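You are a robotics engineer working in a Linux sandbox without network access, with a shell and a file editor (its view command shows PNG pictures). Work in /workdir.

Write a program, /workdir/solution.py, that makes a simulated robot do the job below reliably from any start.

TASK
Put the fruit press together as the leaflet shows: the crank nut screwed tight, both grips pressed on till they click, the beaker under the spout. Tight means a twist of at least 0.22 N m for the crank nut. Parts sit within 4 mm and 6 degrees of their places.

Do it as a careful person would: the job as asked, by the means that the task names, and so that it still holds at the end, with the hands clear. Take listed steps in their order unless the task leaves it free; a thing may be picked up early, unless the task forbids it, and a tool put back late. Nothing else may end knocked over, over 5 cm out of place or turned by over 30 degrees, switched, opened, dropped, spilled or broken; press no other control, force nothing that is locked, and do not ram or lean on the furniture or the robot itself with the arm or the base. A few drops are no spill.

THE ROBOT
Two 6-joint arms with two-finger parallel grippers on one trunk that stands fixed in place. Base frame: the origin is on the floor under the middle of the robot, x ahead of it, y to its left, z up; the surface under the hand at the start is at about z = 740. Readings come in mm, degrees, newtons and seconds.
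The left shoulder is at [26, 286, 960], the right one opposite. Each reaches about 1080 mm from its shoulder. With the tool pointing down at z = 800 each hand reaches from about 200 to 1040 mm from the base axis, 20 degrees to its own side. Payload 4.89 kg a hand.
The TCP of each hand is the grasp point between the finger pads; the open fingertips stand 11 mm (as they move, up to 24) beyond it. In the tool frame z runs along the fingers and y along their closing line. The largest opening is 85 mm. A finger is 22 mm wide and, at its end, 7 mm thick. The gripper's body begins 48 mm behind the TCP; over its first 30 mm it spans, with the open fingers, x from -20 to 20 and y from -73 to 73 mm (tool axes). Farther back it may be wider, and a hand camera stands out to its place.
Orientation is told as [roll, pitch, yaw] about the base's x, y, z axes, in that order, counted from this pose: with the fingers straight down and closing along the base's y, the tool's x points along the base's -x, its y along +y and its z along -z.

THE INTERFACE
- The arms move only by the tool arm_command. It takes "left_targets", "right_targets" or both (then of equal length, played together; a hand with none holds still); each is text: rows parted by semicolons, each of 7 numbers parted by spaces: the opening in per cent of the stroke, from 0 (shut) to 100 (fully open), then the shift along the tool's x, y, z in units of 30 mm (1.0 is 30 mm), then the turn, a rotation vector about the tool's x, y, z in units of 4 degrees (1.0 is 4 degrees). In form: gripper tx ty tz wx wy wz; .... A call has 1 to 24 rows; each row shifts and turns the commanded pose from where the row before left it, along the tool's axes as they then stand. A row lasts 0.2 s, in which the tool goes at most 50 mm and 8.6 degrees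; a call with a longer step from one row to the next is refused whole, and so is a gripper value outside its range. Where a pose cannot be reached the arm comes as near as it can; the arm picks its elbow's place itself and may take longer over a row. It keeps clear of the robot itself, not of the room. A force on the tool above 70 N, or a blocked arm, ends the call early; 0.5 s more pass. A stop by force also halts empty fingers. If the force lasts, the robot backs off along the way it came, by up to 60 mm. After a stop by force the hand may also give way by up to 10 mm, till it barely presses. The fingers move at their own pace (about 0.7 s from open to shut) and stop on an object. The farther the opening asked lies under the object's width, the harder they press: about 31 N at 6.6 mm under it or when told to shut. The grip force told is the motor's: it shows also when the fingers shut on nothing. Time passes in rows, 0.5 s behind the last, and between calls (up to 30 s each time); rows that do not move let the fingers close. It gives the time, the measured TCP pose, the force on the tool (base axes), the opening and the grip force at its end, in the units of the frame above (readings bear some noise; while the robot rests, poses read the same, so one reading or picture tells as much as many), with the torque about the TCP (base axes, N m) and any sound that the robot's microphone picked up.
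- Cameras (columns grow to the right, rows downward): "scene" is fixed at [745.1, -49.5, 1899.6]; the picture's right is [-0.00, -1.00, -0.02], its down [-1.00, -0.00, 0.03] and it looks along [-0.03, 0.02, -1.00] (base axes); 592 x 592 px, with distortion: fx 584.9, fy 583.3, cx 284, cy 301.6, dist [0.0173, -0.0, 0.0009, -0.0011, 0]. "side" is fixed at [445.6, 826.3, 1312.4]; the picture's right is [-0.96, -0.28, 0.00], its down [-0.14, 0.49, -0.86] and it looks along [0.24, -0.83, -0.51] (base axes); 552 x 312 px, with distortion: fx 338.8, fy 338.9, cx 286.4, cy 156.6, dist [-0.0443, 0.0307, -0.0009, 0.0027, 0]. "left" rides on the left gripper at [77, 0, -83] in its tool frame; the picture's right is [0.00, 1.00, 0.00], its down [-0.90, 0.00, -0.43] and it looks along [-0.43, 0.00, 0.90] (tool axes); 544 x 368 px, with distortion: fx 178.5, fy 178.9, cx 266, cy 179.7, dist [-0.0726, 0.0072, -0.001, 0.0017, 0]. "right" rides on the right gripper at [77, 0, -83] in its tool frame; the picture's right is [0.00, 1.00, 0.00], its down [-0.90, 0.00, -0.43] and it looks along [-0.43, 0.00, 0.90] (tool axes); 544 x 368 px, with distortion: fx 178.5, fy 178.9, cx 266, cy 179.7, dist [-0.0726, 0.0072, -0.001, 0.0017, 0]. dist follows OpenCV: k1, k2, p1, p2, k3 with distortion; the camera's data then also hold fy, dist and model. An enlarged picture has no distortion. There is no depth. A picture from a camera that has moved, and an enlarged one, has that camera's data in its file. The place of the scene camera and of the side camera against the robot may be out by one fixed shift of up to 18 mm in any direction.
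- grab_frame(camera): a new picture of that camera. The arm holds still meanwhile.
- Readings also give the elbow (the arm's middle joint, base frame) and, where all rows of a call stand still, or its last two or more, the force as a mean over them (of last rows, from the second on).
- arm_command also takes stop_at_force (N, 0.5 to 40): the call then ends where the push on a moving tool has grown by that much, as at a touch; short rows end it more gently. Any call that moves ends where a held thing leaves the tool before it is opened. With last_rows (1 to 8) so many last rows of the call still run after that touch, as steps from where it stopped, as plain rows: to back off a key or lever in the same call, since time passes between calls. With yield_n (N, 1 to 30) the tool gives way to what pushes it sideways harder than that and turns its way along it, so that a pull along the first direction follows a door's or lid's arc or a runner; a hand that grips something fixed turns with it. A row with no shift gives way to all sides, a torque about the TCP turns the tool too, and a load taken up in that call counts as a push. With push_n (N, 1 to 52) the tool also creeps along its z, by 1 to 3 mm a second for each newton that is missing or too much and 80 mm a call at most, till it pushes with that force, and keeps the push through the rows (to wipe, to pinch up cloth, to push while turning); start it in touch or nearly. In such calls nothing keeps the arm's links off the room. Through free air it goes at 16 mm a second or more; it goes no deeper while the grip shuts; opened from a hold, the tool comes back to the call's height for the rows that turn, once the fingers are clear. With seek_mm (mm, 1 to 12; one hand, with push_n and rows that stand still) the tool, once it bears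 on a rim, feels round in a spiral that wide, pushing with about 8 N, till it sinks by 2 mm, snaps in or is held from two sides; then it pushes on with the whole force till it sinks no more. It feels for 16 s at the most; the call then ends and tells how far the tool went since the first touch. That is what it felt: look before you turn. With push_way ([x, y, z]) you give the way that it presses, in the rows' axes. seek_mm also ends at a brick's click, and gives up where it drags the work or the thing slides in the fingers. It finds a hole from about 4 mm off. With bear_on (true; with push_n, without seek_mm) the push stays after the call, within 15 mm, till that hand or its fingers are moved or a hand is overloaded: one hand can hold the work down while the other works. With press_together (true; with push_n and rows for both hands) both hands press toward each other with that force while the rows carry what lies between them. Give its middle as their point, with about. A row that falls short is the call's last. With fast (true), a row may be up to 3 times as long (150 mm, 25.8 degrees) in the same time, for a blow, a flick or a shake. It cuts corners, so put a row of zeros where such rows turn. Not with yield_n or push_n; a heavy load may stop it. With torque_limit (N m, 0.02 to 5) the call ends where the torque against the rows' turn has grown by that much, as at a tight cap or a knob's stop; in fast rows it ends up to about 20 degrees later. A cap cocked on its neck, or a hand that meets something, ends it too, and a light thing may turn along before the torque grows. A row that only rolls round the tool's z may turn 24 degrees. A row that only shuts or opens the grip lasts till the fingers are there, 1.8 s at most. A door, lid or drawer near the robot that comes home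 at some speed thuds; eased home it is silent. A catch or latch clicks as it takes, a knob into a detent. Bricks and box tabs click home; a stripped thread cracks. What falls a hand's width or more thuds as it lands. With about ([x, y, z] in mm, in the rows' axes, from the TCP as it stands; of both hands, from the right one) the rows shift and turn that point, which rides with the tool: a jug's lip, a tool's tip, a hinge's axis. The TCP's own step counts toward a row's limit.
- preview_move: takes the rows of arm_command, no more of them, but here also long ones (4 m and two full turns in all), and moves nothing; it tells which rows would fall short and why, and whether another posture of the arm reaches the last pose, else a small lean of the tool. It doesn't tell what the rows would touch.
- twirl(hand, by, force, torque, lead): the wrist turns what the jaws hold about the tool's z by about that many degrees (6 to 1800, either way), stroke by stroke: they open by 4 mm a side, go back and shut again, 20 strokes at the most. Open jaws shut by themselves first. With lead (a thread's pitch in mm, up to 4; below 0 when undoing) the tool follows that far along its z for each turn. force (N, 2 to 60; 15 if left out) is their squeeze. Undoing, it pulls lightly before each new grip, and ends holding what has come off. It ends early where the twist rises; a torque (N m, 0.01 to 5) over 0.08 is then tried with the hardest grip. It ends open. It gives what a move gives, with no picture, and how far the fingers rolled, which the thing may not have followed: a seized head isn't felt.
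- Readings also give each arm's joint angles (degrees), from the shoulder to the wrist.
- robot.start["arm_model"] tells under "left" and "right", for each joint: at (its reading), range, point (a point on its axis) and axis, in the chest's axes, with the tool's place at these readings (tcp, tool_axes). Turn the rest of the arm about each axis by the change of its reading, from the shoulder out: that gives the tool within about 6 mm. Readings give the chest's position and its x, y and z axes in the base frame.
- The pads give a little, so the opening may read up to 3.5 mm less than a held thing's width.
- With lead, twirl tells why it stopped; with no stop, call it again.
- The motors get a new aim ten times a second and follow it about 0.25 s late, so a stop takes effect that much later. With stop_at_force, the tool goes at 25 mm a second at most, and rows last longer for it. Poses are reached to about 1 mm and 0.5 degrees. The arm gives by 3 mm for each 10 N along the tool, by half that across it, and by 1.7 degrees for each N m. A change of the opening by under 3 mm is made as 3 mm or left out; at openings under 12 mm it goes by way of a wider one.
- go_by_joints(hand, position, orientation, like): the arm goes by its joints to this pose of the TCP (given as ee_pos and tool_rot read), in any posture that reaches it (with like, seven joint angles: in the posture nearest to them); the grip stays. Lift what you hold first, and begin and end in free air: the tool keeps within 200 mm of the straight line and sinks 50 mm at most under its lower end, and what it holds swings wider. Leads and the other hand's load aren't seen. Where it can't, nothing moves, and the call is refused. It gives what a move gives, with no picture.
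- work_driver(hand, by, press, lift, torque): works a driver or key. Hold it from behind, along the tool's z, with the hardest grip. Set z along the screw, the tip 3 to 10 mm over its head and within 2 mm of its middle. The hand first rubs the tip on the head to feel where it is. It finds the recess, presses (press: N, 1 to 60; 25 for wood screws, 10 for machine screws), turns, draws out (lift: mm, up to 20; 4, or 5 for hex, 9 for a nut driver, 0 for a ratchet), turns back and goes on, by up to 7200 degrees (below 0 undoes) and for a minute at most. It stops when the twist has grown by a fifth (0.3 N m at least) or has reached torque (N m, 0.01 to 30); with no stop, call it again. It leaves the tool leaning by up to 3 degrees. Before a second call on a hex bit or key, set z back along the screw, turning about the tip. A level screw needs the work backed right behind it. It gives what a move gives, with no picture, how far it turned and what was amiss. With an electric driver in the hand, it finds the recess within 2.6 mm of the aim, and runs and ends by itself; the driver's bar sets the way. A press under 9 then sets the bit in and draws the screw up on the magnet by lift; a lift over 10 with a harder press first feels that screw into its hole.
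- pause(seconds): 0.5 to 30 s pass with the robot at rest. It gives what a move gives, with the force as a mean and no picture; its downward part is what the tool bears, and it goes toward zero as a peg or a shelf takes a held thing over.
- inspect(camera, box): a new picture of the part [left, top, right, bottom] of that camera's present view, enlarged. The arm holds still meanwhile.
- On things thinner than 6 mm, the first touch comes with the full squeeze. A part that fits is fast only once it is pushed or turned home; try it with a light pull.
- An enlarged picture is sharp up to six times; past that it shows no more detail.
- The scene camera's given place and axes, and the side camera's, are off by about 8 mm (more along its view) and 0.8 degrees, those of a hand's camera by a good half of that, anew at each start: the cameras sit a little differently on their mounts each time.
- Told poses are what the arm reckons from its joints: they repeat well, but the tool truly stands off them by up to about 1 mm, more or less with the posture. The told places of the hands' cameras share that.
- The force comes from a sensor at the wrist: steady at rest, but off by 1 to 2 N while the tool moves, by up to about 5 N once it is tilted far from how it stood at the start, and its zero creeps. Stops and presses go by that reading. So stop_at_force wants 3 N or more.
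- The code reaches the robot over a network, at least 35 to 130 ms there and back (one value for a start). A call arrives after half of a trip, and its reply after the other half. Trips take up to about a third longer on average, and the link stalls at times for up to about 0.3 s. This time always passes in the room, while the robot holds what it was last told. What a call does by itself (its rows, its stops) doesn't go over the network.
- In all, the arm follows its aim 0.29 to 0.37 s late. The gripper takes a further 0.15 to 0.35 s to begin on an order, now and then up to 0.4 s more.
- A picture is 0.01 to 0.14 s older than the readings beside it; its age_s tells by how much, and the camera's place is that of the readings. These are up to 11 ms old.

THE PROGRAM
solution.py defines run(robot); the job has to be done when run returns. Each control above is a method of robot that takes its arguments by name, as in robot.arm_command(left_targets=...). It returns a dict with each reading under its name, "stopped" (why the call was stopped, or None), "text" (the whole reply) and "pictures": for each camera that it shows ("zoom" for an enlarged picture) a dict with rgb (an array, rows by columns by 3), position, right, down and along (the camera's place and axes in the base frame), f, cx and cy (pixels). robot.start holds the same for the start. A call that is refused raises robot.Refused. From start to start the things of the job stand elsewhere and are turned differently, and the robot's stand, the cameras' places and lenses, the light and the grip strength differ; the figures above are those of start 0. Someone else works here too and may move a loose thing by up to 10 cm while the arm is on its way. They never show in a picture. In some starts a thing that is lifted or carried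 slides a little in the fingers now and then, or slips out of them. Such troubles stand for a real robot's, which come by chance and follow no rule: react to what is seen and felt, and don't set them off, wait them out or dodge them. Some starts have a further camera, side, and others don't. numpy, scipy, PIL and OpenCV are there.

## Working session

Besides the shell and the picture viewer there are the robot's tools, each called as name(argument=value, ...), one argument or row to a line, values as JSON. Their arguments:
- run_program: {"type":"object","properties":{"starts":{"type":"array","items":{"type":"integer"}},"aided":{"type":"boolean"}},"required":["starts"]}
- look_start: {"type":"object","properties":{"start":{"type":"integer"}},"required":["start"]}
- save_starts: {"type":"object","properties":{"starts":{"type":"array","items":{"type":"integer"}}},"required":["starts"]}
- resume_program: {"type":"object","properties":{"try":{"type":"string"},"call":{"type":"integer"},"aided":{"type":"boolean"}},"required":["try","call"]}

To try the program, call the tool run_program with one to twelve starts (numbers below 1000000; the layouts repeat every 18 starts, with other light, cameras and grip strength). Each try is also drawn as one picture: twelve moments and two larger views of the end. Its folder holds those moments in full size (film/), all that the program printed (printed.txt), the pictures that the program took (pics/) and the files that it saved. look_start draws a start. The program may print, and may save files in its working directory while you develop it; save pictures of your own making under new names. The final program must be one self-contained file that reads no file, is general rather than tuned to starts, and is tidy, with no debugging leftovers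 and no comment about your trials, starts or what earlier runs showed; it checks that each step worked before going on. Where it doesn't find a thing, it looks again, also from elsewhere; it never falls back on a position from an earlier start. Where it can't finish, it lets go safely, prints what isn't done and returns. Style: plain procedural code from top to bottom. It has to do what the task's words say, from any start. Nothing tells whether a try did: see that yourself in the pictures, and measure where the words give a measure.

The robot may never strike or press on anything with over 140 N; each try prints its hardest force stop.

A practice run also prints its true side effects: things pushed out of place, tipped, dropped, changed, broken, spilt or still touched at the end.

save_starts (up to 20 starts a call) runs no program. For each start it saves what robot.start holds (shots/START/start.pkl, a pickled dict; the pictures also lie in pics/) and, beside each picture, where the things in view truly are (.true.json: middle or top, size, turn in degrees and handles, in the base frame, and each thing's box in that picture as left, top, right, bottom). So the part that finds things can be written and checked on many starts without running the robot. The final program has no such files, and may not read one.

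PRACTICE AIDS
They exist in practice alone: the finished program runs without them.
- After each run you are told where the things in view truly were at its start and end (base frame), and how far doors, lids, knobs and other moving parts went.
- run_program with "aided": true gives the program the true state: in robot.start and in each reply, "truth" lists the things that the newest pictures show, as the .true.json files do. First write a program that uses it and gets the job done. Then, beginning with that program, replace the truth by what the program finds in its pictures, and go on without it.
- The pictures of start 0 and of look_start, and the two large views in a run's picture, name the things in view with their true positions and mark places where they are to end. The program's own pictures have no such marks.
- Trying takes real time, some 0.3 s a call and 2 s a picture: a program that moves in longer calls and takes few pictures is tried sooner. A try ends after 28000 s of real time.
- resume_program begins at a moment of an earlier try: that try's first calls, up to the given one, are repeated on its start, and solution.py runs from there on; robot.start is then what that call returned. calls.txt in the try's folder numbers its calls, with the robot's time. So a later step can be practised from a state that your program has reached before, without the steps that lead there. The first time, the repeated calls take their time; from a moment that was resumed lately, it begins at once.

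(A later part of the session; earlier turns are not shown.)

```bash
cd /workdir; cat src/50_edges.py src/55_fit.py src/60_shapes.py
```

```text
# ---------------------------------------------------------------- edges in pictures

BINS = 12
ANGLE_WEIGHT = 3.5


def robot_mask(view):
    """The part of a picture that the robot itself hides."""
    height, breadth = view.rgb.shape[:2]
    sight = unit(rays(view, np.mgrid[1.5:breadth:4, 1.5:height:4].T)).astype(np.float32)
    offset = view.body[:, :3] - view.eye
    square = (offset**2).sum(1) - (view.body[:, 3] + 1.5) ** 2
    clear_of_lens = np.linalg.norm(offset, axis=1) > view.body[:, 3] + 28
    mask = np.any(sight @ offset[clear_of_lens].T.astype(np.float32) > np.sqrt(square[clear_of_lens]), axis=2)
    return cv2.resize(mask.astype(np.uint8), (breadth, height), interpolation=cv2.INTER_NEAREST) > 0


def study(view):
    """Find the sharp colour edges of a view to a fraction of a pixel, and index them by place and direction."""
    if hasattr(view, "tree"):
        return view
    image = cv2.GaussianBlur(view.rgb.astype(np.float32), (0, 0), 0.9)
    image = np.log(image + 30)
    grey = image.mean(2, keepdims=True)
    image = grey + 1.4 * (image - grey)
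    gx, gy = (cv2.Scharr(image, -1, *order) / 32 for order in ((1, 0), (0, 1)))
    xx, xy, yy = (gx * gx).mean(2), (gx * gy).mean(2), (gy * gy).mean(2)
    strength = np.sqrt((xx + yy) / 2 + np.hypot((xx - yy) / 2, xy))
    angle = 0.5 * np.arctan2(cv2.GaussianBlur(2 * xy, (0, 0), 1.2), cv2.GaussianBlur(xx - yy, (0, 0), 1.2))
    nx, ny = np.cos(angle), np.sin(angle)
    rows, columns = np.indices(strength.shape, np.float32)
    beside = {k: cv2.remap(strength, columns + k * nx, rows + k * ny, cv2.INTER_LINEAR, borderMode=cv2.BORDER_REPLICATE) for k in (-3, -1, 1, 3)}
    view.masked = robot_mask(view)
    peak = (strength >= beside[1]) & (strength > beside[-1]) & ~view.masked
    sharp = strength - np.minimum(beside[3], beside[-3]) / 2 - (beside[3] + beside[-3]) / 4
    peak &= sharp > 0.3 * strength
    weak, strong = peak & (sharp > 0.0045), peak & (sharp > 0.011)
    labels, _ = ndimage.label(weak, np.ones((3, 3)))
    kept = (np.bincount(labels[strong], minlength=labels.max() + 1) >= 3) & (np.bincount(labels.ravel()) >= 7)
    edge = weak & kept[labels]
    offset = 0.5 * (beside[1] - beside[-1])[edge] / (2 * strength - beside[1] - beside[-1])[edge]
    view.normals = np.c_[nx[edge], ny[edge]]
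    view.cells = np.nonzero(edge)
    view.edges = np.c_[columns[edge], rows[edge]] + offset[:, None] * view.normals
    view.angles = angle[edge] % np.pi
    view.tree = cKDTree(edge_keys(view.edges, view.angles))
    view.claimed = np.zeros(len(view.edges), bool)
    map_edges(view)
    return view


def map_edges(view):
    """For each direction, a half-size map of how near the unclaimed edges are, less the mean round about."""
    blur, maps = max(1.2, 1.25 * view.f / max(150.0, view.eye[2] - 770)), []
    for k in range(BINS):
        alike = (np.abs((view.angles - k * np.pi / BINS + np.pi / 2) % np.pi - np.pi / 2) < 1.1 * np.pi / BINS) & ~view.claimed
        free = np.ones(view.masked[::2, ::2].shape, np.uint8)
        free[view.cells[0][alike] // 2, view.cells[1][alike] // 2] = 0
        close = np.exp(-np.minimum(cv2.distanceTransform(free, cv2.DIST_L2, 3), 50) / blur)
        maps.append(close - cv2.blur(close, (int(10 * blur) | 1,) * 2))
    view.pull = np.where(view.masked[::2, ::2], -128, np.rint(100 * np.array(maps))).astype(np.int8)


def edge_keys(pixels, angles):
    return np.c_[pixels, ANGLE_WEIGHT * np.cos(2 * angles), ANGLE_WEIGHT * np.sin(2 * angles)]



# ---------------------------------------------------------------- fitting shapes to edges
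# A shape's outline is a table with one row for each short piece of edge: point, direction and the normals of its two faces.
# The flank of a round body is given by a point on its axis, with its radius and flare in the last two columns.

def edge_rows(a, b, face_a, face_b, pitch):
    a, b = np.asarray(a, float), np.asarray(b, float)
    count = max(1, int(round(np.linalg.norm(b - a) / pitch)))
    points = a + (b - a) * ((np.arange(count) + 0.5) / count)[:, None]
    return np.c_[points, np.tile(np.r_[unit(b - a), face_a, face_b, 0, 0], (count, 1))]


def prism(corners, low, high, pitch=5.0, sides=True):
    """Outline of an upright prism on an anticlockwise polygon; without sides, of its top alone."""
    corners = np.c_[corners, np.zeros(len(corners))]
    normals = unit(np.cross(np.roll(corners, -1, 0) - corners, Z))
    rows = []
    for a, b, before, normal in zip(corners, np.roll(corners, -1, 0), np.roll(normals, 1, 0), normals):
        rows.append(edge_rows(a + high * Z, b + high * Z, Z, normal, pitch))
        if sides:
            rows += [edge_rows(a + low * Z, b + low * Z, -Z, normal, pitch), edge_rows(a + low * Z, a + high * Z, before, normal, pitch)]
    return np.vstack(rows)


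def rectangle(x, y):
    return np.array([[x, y], [-x, y], [-x, -y], [x, -y]], float)


def ring(radius, z, face_a=(0, 1), face_b=(0, 1), pitch=4.0):
    """Outline of a circle whose faces have these normals (outward, upward)."""
    angles = np.linspace(0, 2 * np.pi, int(np.clip(2 * np.pi * radius / pitch, 10, 72)), endpoint=False)
    out = np.c_[np.cos(angles), np.sin(angles), 0 * angles]
    return np.c_[out * radius + z * Z, np.cross(Z, out), out * face_a[0] + face_a[1] * Z, out * face_b[0] + face_b[1] * Z, 0 * out[:, :2]]


def lathe(profile, pitch=4.0):
    """Outline of a turned shape, from its profile of (radius, height) corners, bottom to top."""
    profile = np.array(profile, float)
    normals = unit(np.diff(profile, axis=0)[:, ::-1] * [1, -1])
    rows = [ring(r, z, before, after, pitch) for (r, z), before, after in zip(profile[1:], normals, normals[1:]) if before @ after < 0.6]
    for (r0, z0), (r1, z1), side in [(a, b, side) for a, b in zip(profile, profile[1:]) for side in (-1, 1) if b[1] - a[1] > 3]:
        rows.append(edge_rows(z0 * Z, z1 * Z, X, -X, pitch))
        rows[-1][:, 12], rows[-1][:, 13] = side * np.interp(rows[-1][:, 2], [z0, z1], [r0, r1]), side * (r1 - r0) / (z1 - z0)
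    return np.vstack(rows)


def placed_outline(T, outline):
    turned = outline[:, :12].reshape(-1, 4, 3) @ T[:3, :3].T
    turned[:, 0] += T[:3, 3]
    return np.c_[turned.reshape(-1, 12), outline[:, 12:]]


def shape_of(outline, solids):
    """A shape: its outline, the solids that fill it, points all over it, and its measures."""
    points = np.vstack([outline[:, :3] + outline[:, 12:13] * side for side in (X, Y)])
    middle, half = (points.max(0) + points.min(0)) / 2, (points.max(0) - points.min(0)) / 2
    grid = np.stack(np.meshgrid(*[np.linspace(-h, h, int(min(h, 60) / 2) + 2) for h in half]), -1).reshape(-1, 3) + middle
    return Record(outline=np.random.default_rng(0).permutation(outline), solids=solids, middle=middle, half=np.round(half),
                  skin=np.unique(np.vstack([points, grid[distance(solids, grid) < 0.1]]), axis=0), reach=np.linalg.norm(points, axis=1).max())


def hidden(points, eye, solids):
    """Which points lie behind one of the solids, seen from the eye."""
    sight, blocked = unit(eye - points), np.zeros(len(points), bool)
    offset = np.reshape([s.pose[:3, 3] for s in solids], (-1, 1, 3)) - points
    nearest, reach = (offset * sight).sum(2), np.reshape([s.reach for s in solids], (-1, 1))
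    close = (reach**2 - (offset**2).sum(2) + nearest**2 > 0) & (nearest > -reach)
    for k in np.flatnonzero(close.any(1)):
        s, which = solids[k], np.flatnonzero(close[k] & ~blocked)
        p, d = apply(s.back, points[which]), sight[which] @ s.pose[:3, :3] + 1e-9
        low, high = (-s.half + 0.6 - p) / d, (s.half - 0.6 - p) / d
        enter, leave = np.minimum(low, high).max(1, initial=1.0), np.maximum(low, high).min(1)
        through = leave > enter
        if s.bore is not None and through.any():
            stops = p[:, None, :2] + d[:, None, :2] * (enter[:, None] + np.outer(leave - enter, np.arange(9) / 8))[:, :, None]
            radii = np.hypot(stops[..., 0], stops[..., 1])
            through &= (radii.min(1) < s.half[0] - 0.6) & (radii.max(1) > s.bore + 0.6)
        blocked[which] = through
    return blocked


def in_sight(view, pixels):
    height, breadth = view.masked.shape
    column, row = np.rint(np.clip(pixels, 0, [breadth - 1, height - 1])).astype(int).T
    return (row > 2) & (row < height - 3) & (column > 2) & (column < breadth - 3) & ~view.masked[row, column]


def pixel_size(view, point):
    return np.linalg.norm(point - view.eye) / view.f


def showing(views, point, spare=0.0):
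    """The views in which a point appears."""
    halves = [np.array(view.rgb.shape[1::-1]) / 2 for view in views]
    return [study(view) for view, half in zip(views, halves) if np.all(np.abs(project(view, point) - half) < half + spare / pixel_size(view, point))]


def visible(shape, T, view, solids):
    """Points and directions, in the shape's own frame, of the pieces of its outline that a view should show."""
    rows, eye = shape.outline, apply(inv(T), view.eye)
    side, sight = unit(np.cross(Z, eye)), unit(eye - rows[:, :3])
    facing = ((rows[:, 6:9] * sight).sum(1) > 0) | ((rows[:, 9:12] * sight).sum(1) > 0)
    rows = rows[facing & (np.abs((rows[:, 3:6] * sight).sum(1)) < 0.96)]
    pieces = np.c_[rows[:, :3] + rows[:, 12:13] * side, rows[:, 3:6] + rows[:, 13:] * side]
    pieces = pieces[in_sight(view, project(view, apply(T, pieces[:, :3])))]
    pieces = pieces[~hidden(pieces[:, :3], eye, shape.solids)]
    return pieces[~hidden(apply(T, pieces[:, :3]), view.eye, near(solids, T[:3, 3], 200 + shape.reach))]


def misfits(view, T, pieces, reach):
    """For pieces of edge: normals in the picture, pixel offsets to the nearest like edge (inf if none), and its number."""
    pixels = project(view, apply(T, pieces[:, :3]))
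    normals = unit((project(view, apply(T, pieces[:, :3] + pieces[:, 3:])) - pixels)[:, ::-1] * [-1, 1])
    index = view.tree.query(edge_keys(pixels, np.arctan2(normals[:, 1], normals[:, 0])), distance_upper_bound=reach + 2.2)[1]
    index = np.minimum(index, len(view.edges) - 1)
    offset = view.edges[index] - pixels
    alike = (np.abs((view.normals[index] * normals).sum(1)) > 0.93) & (np.linalg.norm(offset, axis=1) < reach + 1.5)
    return normals, np.where(alike, (offset * normals).sum(1), np.inf), index


def refine(shape, T, views, solids=(), reaches=(4, 3, 2, 1.5, 1, 1, 0.7), stiffness=(0.02,) * 6):
    """Shift and turn a shape until its outline lies on the edges of all views. Stiffness holds its own axes back."""
    views = showing(views, T[:3, 3], shape.reach)
    for step, reach in enumerate(reaches):
        if step % 4 == 0:
            seen = [visible(shape, T, view, solids) for view in views]
        normal, pull = np.diag(np.array(stiffness, float)), np.zeros(6)
        for view, pieces in zip(views, seen):
            size = pixel_size(view, T[:3, 3])
            normals, offset, _ = misfits(view, T, pieces, max(1.5 * reach / size, 1.5))
            points, normals, offset = (v[np.isfinite(offset)] for v in (pieces[:, :3], normals, offset))
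            p = apply(view.back @ T, points)
            gradient = np.c_[normals, -(normals * p[:, :2]).sum(1) / p[:, 2]] * view.f / p[:, 2:] @ (view.back @ T)[:3, :3]
            J = np.c_[gradient, np.radians(np.cross(points, gradient))]
            weight = 1 / (1 + (offset / max(0.6 * reach / size, 0.6)) ** 2) ** 2
            normal += J.T @ (J * weight[:, None])
            pull += J.T @ (offset * weight)
        T = T @ twist(np.linalg.solve(normal, pull))
    return T


def support(shape, T, views, solids=(), claim=False):
    """The share of the shape's visible outline that lies on edges which no other thing has claimed."""
    hits, counts = [0.0], [0]
    for view in showing(views, T[:3, 3], shape.reach):
        _, offset, index = misfits(view, T, visible(shape, T, view, solids), 2.5)
        size = pixel_size(view, T[:3, 3])
        hits.append(np.exp(-0.5 * (offset / max(0.9, 0.6 / size)) ** 2) @ ~view.claimed[index])
        counts.append(len(offset))
        owned = index[np.abs(offset) < max(1.5, 1 / size)]
        if claim and len(owned):
            gap, owner = cKDTree(view.tree.data[owned]).query(view.tree.data, distance_upper_bound=3.5 / size)
            close = np.flatnonzero(np.isfinite(gap))
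            owner = owned[owner[close]]
            view.claimed[close] |= np.abs(((view.edges[close] - view.edges[owner]) * view.normals[owner]).sum(1)) < 1.2
    return sum(hits) / max(sum(counts) + 10, min(1.4 * len(shape.outline), 300))


# ---------------------------------------------------------------- the parts, each in its own frame with z along its axis

HOME = np.eye(4)
FLOOR, SOCKET_TOP, SOCKET_RADIUS, SPINDLE_TOP, RING_PLACE, PIN_PLACE = 66.0, 84.0, 65.0, 213.0, 130.0, 52.0


def turned_part(profile, solids, rings=()):
    return shape_of(np.vstack([lathe(profile)] + [ring(*r) for r in rings]), solids)


def press_shape():
    decagon = np.array([apply(turn(Z, 18 + 36 * k), X)[:2] for k in range(10)]) / np.cos(np.radians(18))
    foot = np.array([[-75, -80], [72, -80], [162, -28], [162, 28], [72, 80], [-75, 80]], float)
    outline = [lathe([(0, FLOOR), (91.2, FLOOR), (91.2, 78), (86, 78), (86, FLOOR)]), prism(56.5 * decagon, 0, FLOOR, sides=False),
               prism(foot, 0, 5.5, sides=False), lathe([(7, FLOOR), (7, 122)]), ring(3.75, SPINDLE_TOP, pitch=1.5)]
    outline += [placed_outline(turn(Z, 36 * k) @ shift(SOCKET_RADIUS, 0, 0), prism(rectangle(8.3, 17.9), FLOOR, SOCKET_TOP, sides=False)) for k in range(10)]
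    outline += [placed_outline(shift(RING_PLACE, 0, 0), ring(r, z)) for r, z in ((26, 9.7), (23.2, 9))]
    solids = [tube(HOME, 91.5, 58, FLOOR), tube(HOME, 91.5, FLOOR, 78, 86), tube(HOME, 75, FLOOR, SOCKET_TOP, 57), tube(HOME, 7, FLOOR, SPINDLE_TOP),
              box(shift(-1.5, 0, 3), [73.5, 80, 3]), box(shift(116, 0, 3), [46, 28, 3]), tube(shift(RING_PLACE, 0, 0), 26, 6, 10, 23),
              box(shift(102, 0, 66), [12, 4.5, 4.5]), box(shift(117, 0, 62), [4.5, 4.5, 7])]
    for side in (-1, 1):
        solids += [box(shift(117, 54 * side, 3) @ turn(Z, -30 * side) @ shift(0, -24 * side, 0), [52, 24, 3])]
        solids += [tube(shift(x, 55 * side, 0), 10, 6, 58) for x in (-42, 42)]
    return shape_of(np.vstack(outline), solids)


def board_shape():
    outline, solids = [prism(rectangle(175, 430), -12, 0, 12, sides=False)], [box(shift(0, 0, -6), [175, 430, 6])]
    for x, y in itertools.product((-140, -68), range(142, 400, 62)):
        outline += [placed_outline(shift(x, y, 0), prism(rectangle(a, b), 0, 16, 7, sides=False)) for a, b in ((11, 21.5), (7, 17.5))]
        solids += [box(shift(x + side, y, 8), [2.5, 21.5, 8]) for side in (-8.5, 8.5)] + [box(shift(x, y + side, 8), [11, 2.5, 8]) for side in (-19, 19)]
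    return shape_of(np.vstack(outline), solids)


def stave_shape():
    ends, flanks = (prism(rectangle(15.3, 4.8), -54.8, 54.8, pitch) for pitch in (3, 6))
    return shape_of(np.vstack([ends[ends[:, 5] == 0], flanks[flanks[:, 5] > 0]]), [box(HOME, [15.5, 5, 55])])


def crank_shape():
    outline, solids = [lathe([(0, 0), (16, 0), (16, 26), (7, 26), (7, 24)])], [tube(HOME, 16, 0, 26, 7), box(shift(0, 0, 9), [PIN_PLACE, 5, 5])]
    for T in (HOME, turn(Z, 180)):
        pin = T @ shift(PIN_PLACE, 0, 0)
        outline += [placed_outline(pin, lathe([(0, 4), (11, 4), (11, 14), (0, 14)])), placed_outline(pin, ring(2.8, 26))]
        outline += [placed_outline(T, edge_rows([16, 5 * side, z], [42, 5 * side, z], Y * side, Z * np.sign(z - 9), 4)) for side in (-1, 1) for z in (4, 14)]
        solids += [tube(pin, 11, 4, 14), tube(pin, 4, 14, 26)]
    return shape_of(np.vstack(outline), solids)


PRESS, BOARD = press_shape(), board_shape()
BOARD_UNDER_PRESS = turn(Z, 180) @ shift(-50, 0, 0)
SHAPES = {
    "disc": turned_part([(0, 0), (54, 0), (54, 6), (16, 6), (16, 20), (9.5, 20), (7.5, 18)], [tube(HOME, 54, 0, 6, 7.5), tube(HOME, 16, 6, 20, 7.5)],
                        [(r, 6) for r in (23.2, 24.8, 32.2, 33.8, 40.2, 41.8, 48.2, 49.8)]),
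    "plate": turned_part([(0, 0), (54, 0), (54, 8), (21, 8), (21, 26), (9.5, 26), (7.5, 24)], [tube(HOME, 54, 0, 8, 7.5), tube(HOME, 21, 8, 26, 7.5)]),
    "block": turned_part([(0, 0), (24, 0), (24, 36), (9.7, 36), (7.7, 34)], [tube(HOME, 24, 0, 36, 7.5)], [(7.7, 34)]),
    "stave": stave_shape(),
    "hoop": turned_part([(74, 0), (77.3, 0), (77.3, 19), (64, 19), (64, 15)], [tube(HOME, 77.3, 0, 19, 73), tube(HOME, 77.3, 15, 19, 64)]),
    "washer": turned_part([(0, 0), (20, 0), (20, 10), (9.7, 10), (7.7, 8)], [tube(HOME, 20, 0, 10, 7.5)], [(7.7, 8)]),
    "crank": crank_shape(),
    "grip": shape_of(np.vstack([lathe([(0, 0), (10, 0), (10, 11.5), (11.6, 26), (10.4, 34), (4, 38.5), (0, 38.5)], 3), ring(4, 0, (0, -1), (0, -1))]),
                     [tube(HOME, 10, 0, 16, 4), tube(HOME, 11.4, 16, 33), tube(HOME, 7, 33, 38.5)]),
    "beaker": turned_part([(0, 0), (22, 0), (22.5, 40), (20.3, 40), (19.5, 3), (0, 3)], [tube(HOME, 22.3, 0, 40, 20), tube(HOME, 22, 0, 3)]),
}
COUNTS = {"disc": 1, "plate": 1, "block": 2, "stave": 10, "hoop": 1, "washer": 1, "crank": 1, "grip": 2, "beaker": 1}
```

```bash
cd /workdir; cat src/65_search.py; cat dev/collect.py; cat dev/off.py; cat dev/t2.py
```

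```text
# ---------------------------------------------------------------- searching pictures for shapes

UPRIGHT = (0.02, 0.02, 0.02, 1e5, 1e5, 0.02)
LEAST_SUPPORT = 0.3
ROD = shape_of(edge_rows(-16 * Z, 16 * Z, X, -X, 4), [])


def rate(shape, poses, views, count):
    """For many poses at once, how well count pieces of the shape's outline match the edges of the views."""
    poses, total, weight = poses.astype(np.float32), np.zeros(len(poses)), np.full(len(poses), 0.7 * count)
    middles = poses[:, :3, 3].copy()
    for view in views if len(poses) else []:
        size, back = np.array(view.rgb.shape[1::-1]), view.back.astype(np.float32)
        seen = np.abs(project(view, middles) - size / 2) - size / 2 < 0.5 * shape.reach / pixel_size(view, middles[0])
        which = np.flatnonzero(seen[:, 0] & seen[:, 1])
        if len(which) == 0:
            continue
        C = back[:3] @ poses[which]
        eye = -np.einsum("nji,nj->ni", C[:, :, :3], C[:, :, 3])
        rows = shape.outline[:4 * count].astype(np.float32)

        def facing(eyes):
            return np.logical_or(*(eyes @ rows[:, k:k + 3].T > (rows[:, k:k + 3] * rows[:, :3]).sum(1) for k in (6, 9)))

        rows = rows[facing(eye[::len(eye) // 12 + 1]).any(0)][:count]
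        side = (C[:, :, 1] * eye[:, :1] - C[:, :, 0] * eye[:, 1:2]) / (np.hypot(eye[:, :1], eye[:, 1:2]) + 1)
        C = np.concatenate([C, side[:, :, None]], 2).transpose(1, 0, 2)
        p, d = C @ np.c_[rows[:, :3], 1 + 0 * rows[:, 0], rows[:, 12]].T, C @ np.c_[rows[:, 3:6], 0 * rows[:, 0], rows[:, 13]].T
        x, y = p[0] / p[2], p[1] / p[2]
        bins = (cv2.phase(y * d[2] - d[1], d[0] - x * d[2]) * (BINS / np.pi) + 0.5).astype(np.int32) % BINS
        column, row = ((float(view.f) / 2 * v + float(c + 0.5) / 2).astype(np.int32) for v, c in zip((x, y), view.centre))
        counted = facing(eye) & (column > 0) & (column < size[0] // 2) & (row > 0) & (row < size[1] // 2)
        pull = study(view).pull
        pull = pull.take((bins * pull.shape[1] + row) * pull.shape[2] + column, mode="clip")
        counted &= pull > -128
        total[which] += (pull * counted).sum(1)
        weight[which] += counted.sum(1)
    return total / weight / 100


def best_of(shape, poses, views, count, keep):
    scores = np.concatenate([rate(shape, poses[i:i + 8000], views, count) for i in range(0, len(poses), 8000)])
    return poses[np.argsort(-scores)[:keep]]


def distinct(shape, poses, keep, spacing):
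    """Numbers of the first poses that differ from all before them."""
    marks = np.concatenate([poses[:, :3, 3], np.einsum("nij,j,nkj->nik", poses[:, :3, :3], shape.half, poses[:, :3, :3]).reshape(-1, 9)], 1)
    chosen, left = [], np.arange(len(poses))
    while len(left) and len(chosen) < keep:
        chosen.append(left[0])
        left = left[np.linalg.norm(marks[left] - marks[left[0]], axis=1) > spacing]
    return chosen


def jiggle(shape, poses, views, sizes, tries=40):
    """Improve each pose by trying small random changes; the best ones come first."""
    random = np.random.default_rng(1)
    for size in sizes:
        steps = random.normal(size=(tries, 6)) * size * np.r_[1, 1, 1, 57.3 / np.hypot(np.roll(shape.half, 1), np.roll(shape.half, 2))]
        steps = np.array([shift(shape.middle) @ twist(v) @ shift(-shape.middle) for v in steps * (np.arange(tries) > 0)[:, None]])
        options = poses[:, None] @ steps
        scores = rate(shape, options.reshape(-1, 4, 4), views, 60).reshape(len(poses), tries)
        poses = options[np.arange(len(poses)), scores.argmax(1)][np.argsort(-scores.max(1))]
    return poses


def spread_over(places, orientations):
    poses = np.tile(np.array(orientations, np.float32), (len(places), 1, 1, 1))
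    poses[:, :, :3, 3] += places[:, None]
    return poses.reshape(-1, 4, 4)


def level_grid(low, high, pitch, z):
    return np.stack(np.meshgrid(np.arange(low[0], high[0], pitch), np.arange(low[1], high[1], pitch), [z], indexing="ij"), -1).reshape(-1, 3)


def find_bench(views, rough):
    """The press, and the board that it stands on."""
    places = level_grid(rough - 130, rough + 130, 3, TABLE_TOP + 12)
    poses = best_of(PRESS, best_of(PRESS, spread_over(places, [turn(Z, 180)]), views, 60, 400), views, 400, 3)
    T = best_of(PRESS, spread_over(poses[:, :3, 3], [turn(Z, yaw) for yaw in range(162, 198, 2)]), views, 400, 1)[0].astype(float)
    T = refine(PRESS, T, views, stiffness=UPRIGHT)
    T = best_of(BOARD, np.array([T @ turn(Z, yaw) @ BOARD_UNDER_PRESS for yaw in range(0, 360, 36)]), views, 400, 1)[0] @ inv(BOARD_UNDER_PRESS)
    state.press = refine(PRESS, T, views, stiffness=UPRIGHT)
    state.board = refine(BOARD, state.press @ BOARD_UNDER_PRESS, views, moved(PRESS.solids, state.press), stiffness=UPRIGHT)
    return support(PRESS, state.press, views)


def ground(points):
    """Height of the board, or of the table beside it, under the points."""
    local = apply(inv(state.board), points)
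    return state.board[2, 3] - 12.0 * np.any(np.abs(local[..., :2]) > BOARD.solids[0].half[:2], axis=-1)


def resting_poses(kind, places):
    """Ways in which a part may rest at the places: on level ground, or tipped over the board's edge."""
    shape = SHAPES[kind]
    level = [HOME]
    if kind == "crank":
        level = [turn(Z, yaw) for yaw in range(0, 180, 10)]
    if kind == "grip":
        level += [turn(Z, yaw) @ turn(Y, 87) @ shift(0, 0, -19) for yaw in range(0, 360, 18)]
    rim = places[np.ptp(ground(places[:, None] + 0.9 * shape.half[0] * np.array([X, Y, -X, -Y])), axis=1) > 0]
    tipped = [turn(axis, angle * 12 / shape.half[0]) for axis in (X, Y, -X, -Y) for angle in (30, 45, 60)] if len(level) == 1 else []
    for T in level:
        yield spread_over(places - apply(T, shape.skin)[:, 2].min() * Z, [T])
    for T in tipped if len(rim) else []:
        points = rim[:, None] + apply(T, shape.skin[::len(shape.skin) // 60])
        yield spread_over(rim + (ground(points) - points[..., 2]).max(1)[:, None] * Z, [T])


def straight_edges(view):
    """End points of the long straight edges of a view that nothing has claimed."""
    found, least = [], 20 * view.f / (view.eye[2] - 770)
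    for k in range(BINS):
        off_angle = (view.angles - k * np.pi / BINS + np.pi / 2) % np.pi - np.pi / 2
        members = np.flatnonzero((np.abs(off_angle) < np.pi / BINS) & ~view.claimed)
        links = cKDTree(view.edges[members]).query_pairs(4.5, output_type="ndarray")
        sideways = ((view.edges[members[links[:, 0]]] - view.edges[members[links[:, 1]]]) * view.normals[members[links[:, 0]]]).sum(1)
        links = links[np.abs(sideways) < 0.8]
        label = sparse.csgraph.connected_components(sparse.coo_matrix((np.ones(len(links)), links.T), shape=(len(members),) * 2), directed=False)[1]
        for group in np.flatnonzero(np.bincount(label) > 0.5 * least):
            own = members[label == group]
            middle = view.edges[own].mean(0)
            _, spread, (along, _) = np.linalg.svd(view.edges[own] - middle, full_matrices=False)
            ends = (view.edges[own] - middle) @ along
            if np.ptp(ends) > least and spread[1] < 0.9 * np.sqrt(len(own)) and abs(np.median(off_angle[own])) < 0.56 * np.pi / BINS:
                found.append(middle + np.outer([ends.min(), ends.max()], along))
    return np.reshape(found, (-1, 2, 2))


def edges_in_space(views, solids):
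    """End points of straight edges that two views agree on and that stand clear of the solids."""
    sights, found = [unit(rays(view, straight_edges(view))) for view in views], [np.zeros((0, 2, 3))]
    planes = [unit(np.cross(d[:, 0], d[:, 1])) for d in sights]
    middles = [at_height(view, np.array(view.rgb.shape[1::-1]) / 2, TABLE_TOP + 30) for view in views]
    for i, j in itertools.combinations(range(len(views)), 2):
        if np.linalg.norm(middles[i] - middles[j]) > 230:
            continue
        ends = []
        for a, b in ((i, j), (j, i)):
            depth = (planes[b] @ (views[b].eye - views[a].eye))[None, :, None] / (np.einsum("aek,bk->abe", sights[a], planes[b]) + 1e-9)
            ends.append(views[a].eye + depth[..., None] * sights[a][:, None])
        ends = np.concatenate([ends[0], ends[1].transpose(1, 0, 2, 3)], 2)[np.abs(planes[i] @ planes[j].T) < 0.98]
        ends = ends[np.all(np.abs(ends[..., 2] - TABLE_TOP - 68) < 70, 1)]
        along = unit(ends[:, 1] - ends[:, 0])
        t = np.einsum("nek,nk->ne", ends - ends[:, :1], along)
        overlap = np.minimum(t[:, 1], t[:, 2:].max(1)) - np.maximum(0, t[:, 2:].min(1))
        good = (np.ptp(t, axis=1) < 122) & (overlap > np.maximum(18, 0.3 * np.ptp(t, axis=1)))
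        found.append((ends[:, :1] + along[:, None] * np.stack([t.min(1), t.max(1)], 1)[:, :, None])[good])
    found = np.vstack(found)
    return found[distance(solids, found.mean(1)) > 3]


def grounded(poses):
    """Poses of staves, the steep ones slid along their length till they stand on the ground; and how high each one floats."""
    corners = np.einsum("...ij,kj->...ki", poses[..., :3, :], np.array(list(itertools.product((-15, 15), (-5, 5), (-55, 55), (1,))), float))
    height, steep = (corners[..., 2] - ground(corners)).min(-1), np.abs(poses[..., 2, 2]) > 0.6
    poses[steep, :3, 3] -= poses[steep, :3, 2] * (height[steep] / poses[steep, 2, 2])[:, None]
    return poses, np.where(steep, 0, height)


def stave_guesses(views, solids, inside):
    """For each clear straight edge in space, the best way for it to be a long edge of a stave."""
    ends = edges_in_space(views, solids)
    ends = ends[inside(ends.mean(1), 40)]
    if len(ends) == 0:
        return np.zeros((0, 4, 4))
    poses, lengths = frame(ends.mean(1), ends[:, 1] - ends[:, 0]), np.linalg.norm(ends[:, 1] - ends[:, 0], axis=1)
    order = np.argsort(-rate(ROD, poses, views, 8) * np.sqrt(lengths))[:2000]
    order = order[distinct(ROD, poses[order], 160, 9)]
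    rolls = np.array([turn(Z, roll) @ shift(15.3, 4.8 * side, 0) for roll in range(0, 360, 15) for side in (-1, 1)])
    slides = np.array([[shift(0, 0, k * (110 - length) / 4) for k in range(-2, 3)] for length in lengths[order]])
    options = (poses[order, None, None] @ slides[:, :, None] @ rolls).reshape(len(order), -1, 4, 4)
    for count, variants in ((40, [shift(0, 0, z) for z in range(-24, 25, 3)]), (90, [HOME])):
        options, height = grounded(options)
        scores, possible = np.full(height.shape, -1.0), (height > -6) & (height < 36)
        scores[possible] = rate(SHAPES["stave"], options[possible], views, count)
        options = options[np.arange(len(order)), scores.argmax(1), None] @ np.array(variants)
    return options[np.argsort(-scores.max(1)), 0]


def guesses(kind, views, solids, places, inside):
    shape = SHAPES[kind]
    if kind == "stave":
        poses, keep = stave_guesses(views, solids, inside), 36
    else:
        poses, keep = np.vstack([best_of(shape, poses, views, 12, 400) for poses in resting_poses(kind, places)]), 3 + 2 * COUNTS[kind]
        poses = best_of(shape, poses, views, 60, 1000)
    if len(poses):
        poses = jiggle(shape, poses[distinct(shape, poses, 3 * keep, 7)], views, (2.0, 1.2))
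        poses = poses[distinct(shape, poses, keep, 6)]
    return [T.astype(float) for T in poses]


def solids_of(parts):
    return [s for part in parts for s in moved(SHAPES[part.kind].solids, part.pose)]


def could_lie(part, solids):
    """Whether a part neither sticks in the solids nor floats above them."""
    points = apply(part.pose, SHAPES[part.kind].skin)
    gaps = np.minimum(distance(near(solids, part.pose[:3, 3], 120), points), points[:, 2] - state.board[2, 3] + 12)
    return gaps.min() > -3.2 and (points[:, 2] - ground(points)).min() < 34


def find_parts(views, wanted, known, earlier, centre, radius):
    """The wanted numbers of parts of each kind, as far as they show within a radius of a centre."""
    def inside(points, spare=0.0):
        local = apply(inv(state.board), points)
        return (np.linalg.norm((points - centre)[..., :2], axis=-1) < radius + spare) & np.all(np.abs(local[..., :2]) < [218, 560], axis=-1)

    for view in views:
        study(view).claimed = ~inside(at_height(view, view.edges, TABLE_TOP + 12), 1e3)
    solids, found = moved(PRESS.solids, state.press) + moved(BOARD.solids, state.board) + solids_of(known), []
    for shape, T in [(PRESS, state.press), (BOARD, state.board)] + [(SHAPES[part.kind], part.pose) for part in known]:
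        support(shape, T, views, solids, claim=True)
    places = level_grid(centre - radius, centre + radius, 4, 0)
    places = places[inside(places)]
    places[:, 2] = ground(places)
    rounds = [([], 0.5), ([kind for kind in wanted if kind != "stave"], 0.42), (["stave"], 0.5), (["stave"], LEAST_SUPPORT)]
    options = [Record(kind=part.kind, pose=part.pose, fresh=True) for part in earlier]
    for kinds, least in rounds:
        kinds = [kind for kind in kinds if sum(part.kind == kind for part in found) < wanted.get(kind, 0)]
        for view in views if kinds else []:
            map_edges(view)
        options += [Record(kind=kind, pose=T, fresh=True) for kind in kinds for T in guesses(kind, views, solids, places, inside)]
        while True:
            options = [part for part in options if sum(other.kind == part.kind for other in found) < wanted.get(part.kind, 0)]
            for part in options:
                if part.fresh:
                    part.pose = refine(SHAPES[part.kind], part.pose, views, solids)
                    part.score, part.fresh = support(SHAPES[part.kind], part.pose, views, solids), False
            options = [part for part in options if part.score > 0.12 and could_lie(part, solids) and inside(part.pose[:3, 3])]
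            best = max(options, key=lambda part: part.score, default=None)
            if best is None or best.score < least:
                break
            support(SHAPES[best.kind], best.pose, views, solids, claim=True)
            found, solids = found + [best], solids + solids_of([best])
            options = [part for part in options if part is not best and could_lie(part, solids)]
            for part in options:
                if np.linalg.norm(part.pose[:3, 3] - best.pose[:3, 3]) < 130:
                    part.score = support(SHAPES[part.kind], part.pose, views, solids)
    return found

import pickle, time
def log(*a):
    with open('log.txt','a') as f: print(*a,file=f)
def keep(name, views):
    out=[]
    for v in views:
        d={k:x for k,x in vars(v).items() if k in('camera','told','f','centre','body','tool')}; d['png']=cv2.imencode('.png',v.rgb)[1]; out.append(d)
    pickle.dump(out,open(name+'.pkl','wb'))
def run(robot):
    t0=time.time(); log('start',t0)
    wake(robot)
    state.solids['all']=[box(shift(700,0,740),[500,700,270])]
    for h in HANDS: park(h)
    c,s=spot_press(); log('press',c,s)
    state.solids['all']=[box(shift(c[0]-50,50,740),[220,600,125]),tube(shift(c),100,-80,160),box(shift(c[0]+330,100,740),[170,500,300])]
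    keep('scene',[snap('scene',np.array([c[0]+dx,c[1]+dy,760]),190) for dx in(-160,20) for dy in(-420,-140,140,420)])
    for h,sg in (('left',1),('right',-1)):
        cal=[]
        P=c+[70,40,0]
        for lean,az,reach,rolls in [(38,0,300,[0,30,-30]),(35,-70*sg,420,[70*sg,40*sg]),(30,60*sg,330,[-60*sg,-30*sg]),(10,0,330,[-100*sg,-70*sg,-40*sg]),(15,0,360,[100*sg,70*sg,40*sg])]:
            v=look(h,P,downward(lean,az),reach,140,rolls=rolls); log('cal',h,lean,az,len(v),joints(h))
            cal+=v
        keep('cal_'+h,cal)
        sv=[]
        for dx,dy in ((20,130),(20,410),(-180,410),(-180,130)):
            v=look_around(h,np.array([c[0]+dx,c[1]+dy*sg,760]),380,140); log('tile',dx,dy,len(v)); sv+=v
        keep('sur_'+h,sv)
        log('mount',untwist(state.mount[h]@twist(np.mean(state.mountings[h],0))).round(2),np.std(state.mountings[h],0).round(2))
        park(h)
    log('end',time.time(),time.time()-t0)
import glob,pickle,sys,time,json,re
for _f in sorted(glob.glob('/workdir/src/[1-8]*.py')): exec(compile(open(_f).read(),_f,'exec'))
np.set_printoptions(precision=2,suppress=True,linewidth=200)
state.trim={c:np.eye(4) for c in('left','right','scene','side')}
state.solids={}
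def unpack(d):
    d=dict(d); d['rgb']=cv2.imdecode(d.pop('png'),1); return seat(Record(**d))
def load(f): return [unpack(d) for d in pickle.load(open(f,'rb'))]
def truth(i):
    names={}
    for f in sorted(glob.glob(f'/workdir/shots/{i%18}/pics/*.true.json')):
        for t in json.load(open(f))['things']: names[(t['name'],tuple(t['centre']))]=t
    return list(names.values())
def sheet(ims,out,cols=3,scale=1):
    ims=[cv2.resize(i,None,fx=scale,fy=scale,interpolation=cv2.INTER_AREA if scale<1 else cv2.INTER_CUBIC) for i in ims]
    H=max(i.shape[0] for i in ims);W=max(i.shape[1] for i in ims); rows=(len(ims)+cols-1)//cols
    M=np.zeros((rows*H,cols*W,3),np.uint8)
    for k,i in enumerate(ims): M[k//cols*H:k//cols*H+i.shape[0],k%cols*W:k%cols*W+i.shape[1]]=i
    cv2.imwrite(out,M[:,:,::-1])
def old(f):
    z=pickle.load(open(f,'rb'))
    return seat(Record(camera=z['cam'],told=told_pose(z),f=z['f'],centre=np.array([z['cx'],z['cy']]),rgb=np.ascontiguousarray(z['rgb']),body=np.zeros((0,4))))
def dataset(d):
    V={k:load(f'{d}/{k}.pkl') for k in('scene','cal_left','cal_right','sur_left','sur_right')}
    for c in state.trim: state.trim[c]=np.eye(4)
    vs=sum(V.values(),[])
    for v in vs: seat(v)
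    calibrate(vs); return V
def edge_img(v):
    im=(study(v).rgb*0.8).astype(np.uint8); im[v.masked]//=2; im[v.masked,2]+=60; im[v.cells]=(0,255,255); return im
def overlay(v,items,scale=2,solids=(),crop=None):
    im=cv2.resize(v.rgb,None,fx=scale,fy=scale,interpolation=cv2.INTER_CUBIC); study(v)
    for sh,T,*rest in items:
        o=visible(sh,T,v,solids)
        if not len(o): continue
        off=misfits(v,T,o,2.5)[1]
        for p,e in zip(project(v,apply(T,o[:,:3])),off):
            cv2.circle(im,tuple(np.rint((p*scale+scale/2-.5)*16).astype(int)),16,(0,255,255) if abs(e)<1.2 else (255,0,255),-1,cv2.LINE_AA,4)
        if rest: cv2.putText(im,str(rest[0]),tuple((project(v,T[:3,3])*scale).astype(int)),0,.5,(255,255,255),1,cv2.LINE_AA)
    if crop is not None:
        P,r=crop; c=project(v,np.array(P,float))*scale; r=r/pixel_size(v,np.array(P,float))*scale
        im=cv2.warpAffine(im,np.array([[200/r,0,200-c[0]*200/r],[0,200/r,200-c[1]*200/r]]),(400,400))
    return im
def tri(*obs):
    eyes=np.array([v.eye for v,u in obs]); d=np.array([rays(v,u) for v,u in obs]); p=meeting_points(eyes,d,np.zeros(len(obs),int))[0]
    return p, np.round([np.linalg.norm(np.cross(p-e,unit(x))) for e,x in zip(eyes,d)],1)
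def onplane(v,u,p0,n):
    d=rays(v,u); return v.eye+d*((np.array(p0)-v.eye)@n)/(d@np.array(n))
def fitdims(make,x0,views,its=(4,3,2,1.5,1,1,1),names=None):
    x=np.array(x0,float)
    for reach in its:
        sh,T=make(x); seen=visible(sh,T,[study(v) for v in views],()); o0=placed_outline(T,sh.outline); Js=[]
        os_=[]
        for k in range(len(x)):
            s2,T2=make(x+1e-4*np.eye(len(x))[k]); os_.append(placed_outline(T2,s2.outline))
        N=np.eye(len(x))*.05; b=np.zeros(len(x))
        for v,rows in zip(views,seen):
            if not len(rows): continue
            size=pixel_size(v,T[:3,3]); n,off=misfits(v,o0[rows],max(1.5*reach/size,1.5)); f=np.isfinite(off); rows=rows[f]; n=n[f]; off=off[f]
            J=np.stack([((project(v,o[rows,:3])-project(v,o0[rows,:3]))*n).sum(1)/1e-4 if len(o)==len(o0) else 0*off for o in os_],1)
            w=1/(1+(off/max(.6*reach/size,.6))**2)**2; N+=J.T@(J*w[:,None]); b+=J.T@(off*w)
        x+=np.linalg.solve(N,b)
    return x
def dsdir(i): return f'/workdir/runs/00{6 if i<12 else 7}_start{i}'
def cached(i):
    import os
    f=f'/workdir/tmp/trim{i}.pkl'
    if not os.path.exists(f):
        V=dataset(dsdir(i)); pickle.dump(state.trim,open(f,'wb')); return V
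    state.trim=pickle.load(open(f,'rb'))
    return {k:load(f'{dsdir(i)}/{k}.pkl') for k in('scene','cal_left','cal_right','sur_left','sur_right')}
NAMES={'drain disc':'disc','pressing plate':'plate','packing block':'block','thrust washer':'washer','oak stave':'stave','iron hoop':'hoop'}
def compare(parts,tr):
    tr=[t for t in tr if t['name'] in NAMES]; out=[]; used=set(); errs=[]
    for p in parts:
        c=apply(p.pose,SHAPES[p.kind].middle); m=[(np.linalg.norm(c-t['centre']),k) for k,t in enumerate(tr) if NAMES[t['name']]==p.kind]
        if m:
            d,k=min(m); out.append(f"{p.kind[:2]}{p.score*100:.0f}"+('' if d<3.5 else f'!{d:.0f}@{c.round()}'))
            if d<6: used.add(k); errs.append(np.r_[c-tr[k]['centre'],c[1]])
        else: out.append(f"{p.kind[:2]}{p.score*100:.0f}({slope(p.pose[:3,2]):.0f})")
    e=np.array(errs); mid=state.press[1,3]
    return str(e[e[:,3]>mid,:3].mean(0).round(1))+str(e[e[:,3]<mid,:3].mean(0).round(1))+' '.join(o for o in out if '!' in o or int(o[2:4])<50)+''.join(f" MISS {t['name']}{t['centre']}t{t['tilt']}" for k,t in enumerate(tr) if k not in used)
exec(open('/workdir/dev/off.py').read())
for i in map(int,sys.argv[1:]):
    V=cached(i); vs=sum(V.values(),[]); 
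    for v in vs: study(v)
    rough=np.array(re.findall(r'press \[(.*?)\]',open(dsdir(i)+'/log.txt').read())[0].split(),float)
    sb=find_bench(vs,rough)
    t=time.time(); parts=find_parts(vs,COUNTS,[],[],state.board[:3,3],700)
    pickle.dump((state.press,state.board,parts),open(f'tmp/pb{i}.pkl','wb'))
    print(i,f'{time.time()-t:.0f}s',(state.press-state.board)[:3,3],round(sb,2),len(parts),compare(parts,truth(i)),flush=True)
```

```bash
cd /workdir; ls runs; ls start0/pics
```

```text
002_start0
003_start0
004_start0
005_start0
005_start15
005_start2
006_start0
006_start1
006_start10
006_start11
006_start2
006_start3
006_start4
006_start5
006_start6
006_start7
006_start8
006_start9
007_start12
007_start13
007_start14
007_start15
007_start16
007_start17
000_left.json
000_left.png
000_right.json
000_right.png
000_scene.json
000_scene.png
000_side.json
000_side.png
```

View /workdir/start0/pics/000_scene.png

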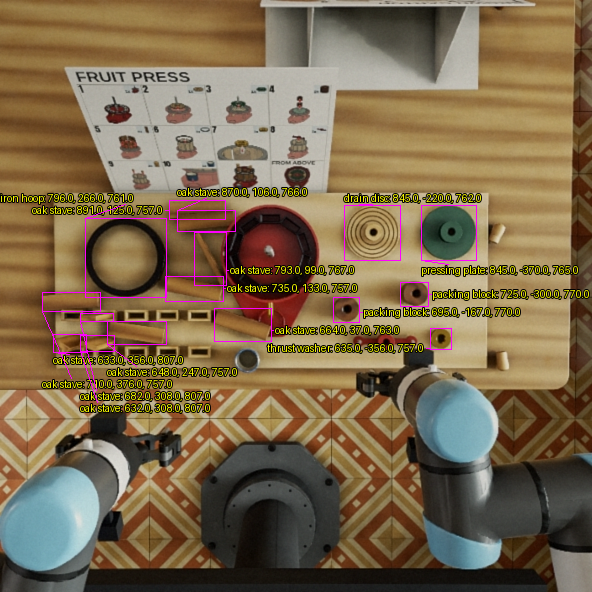

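```bash
cd /workdir; ls tmp | head -80; ls runs/003_start0 runs/003_start0/pics | head -60; cat dev/t4.py
```

```text
55_old.py
a.png
a0.png
a1.png
a2.png
b.png
c.png
m0.png
m1.png
m2.png
o1
o2
pb0.pkl
pb1.pkl
pb10.pkl
pb11.pkl
pb12.pkl
pb13.pkl
pb14.pkl
pb15.pkl
pb16.pkl
pb17.pkl
pb2.pkl
pb3.pkl
pb4.pkl
pb5.pkl
pb6.pkl
pb7.pkl
pb8.pkl
pb9.pkl
trim0.pkl
trim1.pkl
trim10.pkl
trim11.pkl
trim12.pkl
trim13.pkl
trim14.pkl
trim15.pkl
trim16.pkl
trim17.pkl
trim2.pkl
trim3.pkl
trim4.pkl
trim5.pkl
trim6.pkl
trim7.pkl
trim8.pkl
trim9.pkl
runs/003_start0:
base0.pkl
base0.png
base1.pkl
base1.png
base2.pkl
base2.png
base3.pkl
base3.png
base4.pkl
base4.png
base5.pkl
base5.png
beaker.pkl
beaker.png
block.pkl
block.png
calls.txt
crank.pkl
crank.png
disc.pkl
disc.png
film
film.png
grip0.pkl
grip0.png
hoop.pkl
hoop.png
pics
plate.pkl
plate.png
printed.txt
solution.py
st0.pkl
st0.png
st1.pkl
st1.png
st2.pkl
st2.png
washer.pkl
washer.png

runs/003_start0/pics:
000_left.json
000_left.png
000_right.json
000_right.png
000_scene.json
000_scene.png
000_side.json
000_side.png
003_zoom.json
003_zoom.png
006_zoom.json
006_zoom.png
010_zoom.json
010_zoom.png
011_zoom.json
011_zoom.png
012_zoom.json
exec(open('/workdir/dev/off.py').read())
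ims=[]
for i in range(18):
    V=cached(i); state.press,state.board,parts=pickle.load(open(f'tmp/pb{i}.pkl','rb')); c=state.board[:3,3]
    acc=None
    for v in V['scene']:
        im,g=plan_view(v,c[:2]-[230,540],c[:2]+[200,500],760,1.65)
        acc=im if acc is None else np.where(acc.max(2,keepdims=True)>0,acc,im)
    acc=np.ascontiguousarray(acc[::-1,::-1]); 
    for p in parts:
        if p.kind in('grip','beaker','crank'):
            q=apply(p.pose,SHAPES[p.kind].middle); u=((c[1]+500-q[1])/1.65,(c[0]+200-q[0])/1.65); cv2.circle(acc,tuple(map(int,u)),18,(0,255,255),1)
    cv2.putText(acc,str(i),(5,20),0,.7,(255,255,255),2); ims.append(acc)
sheet(ims,'tmp/a.png',3)
```

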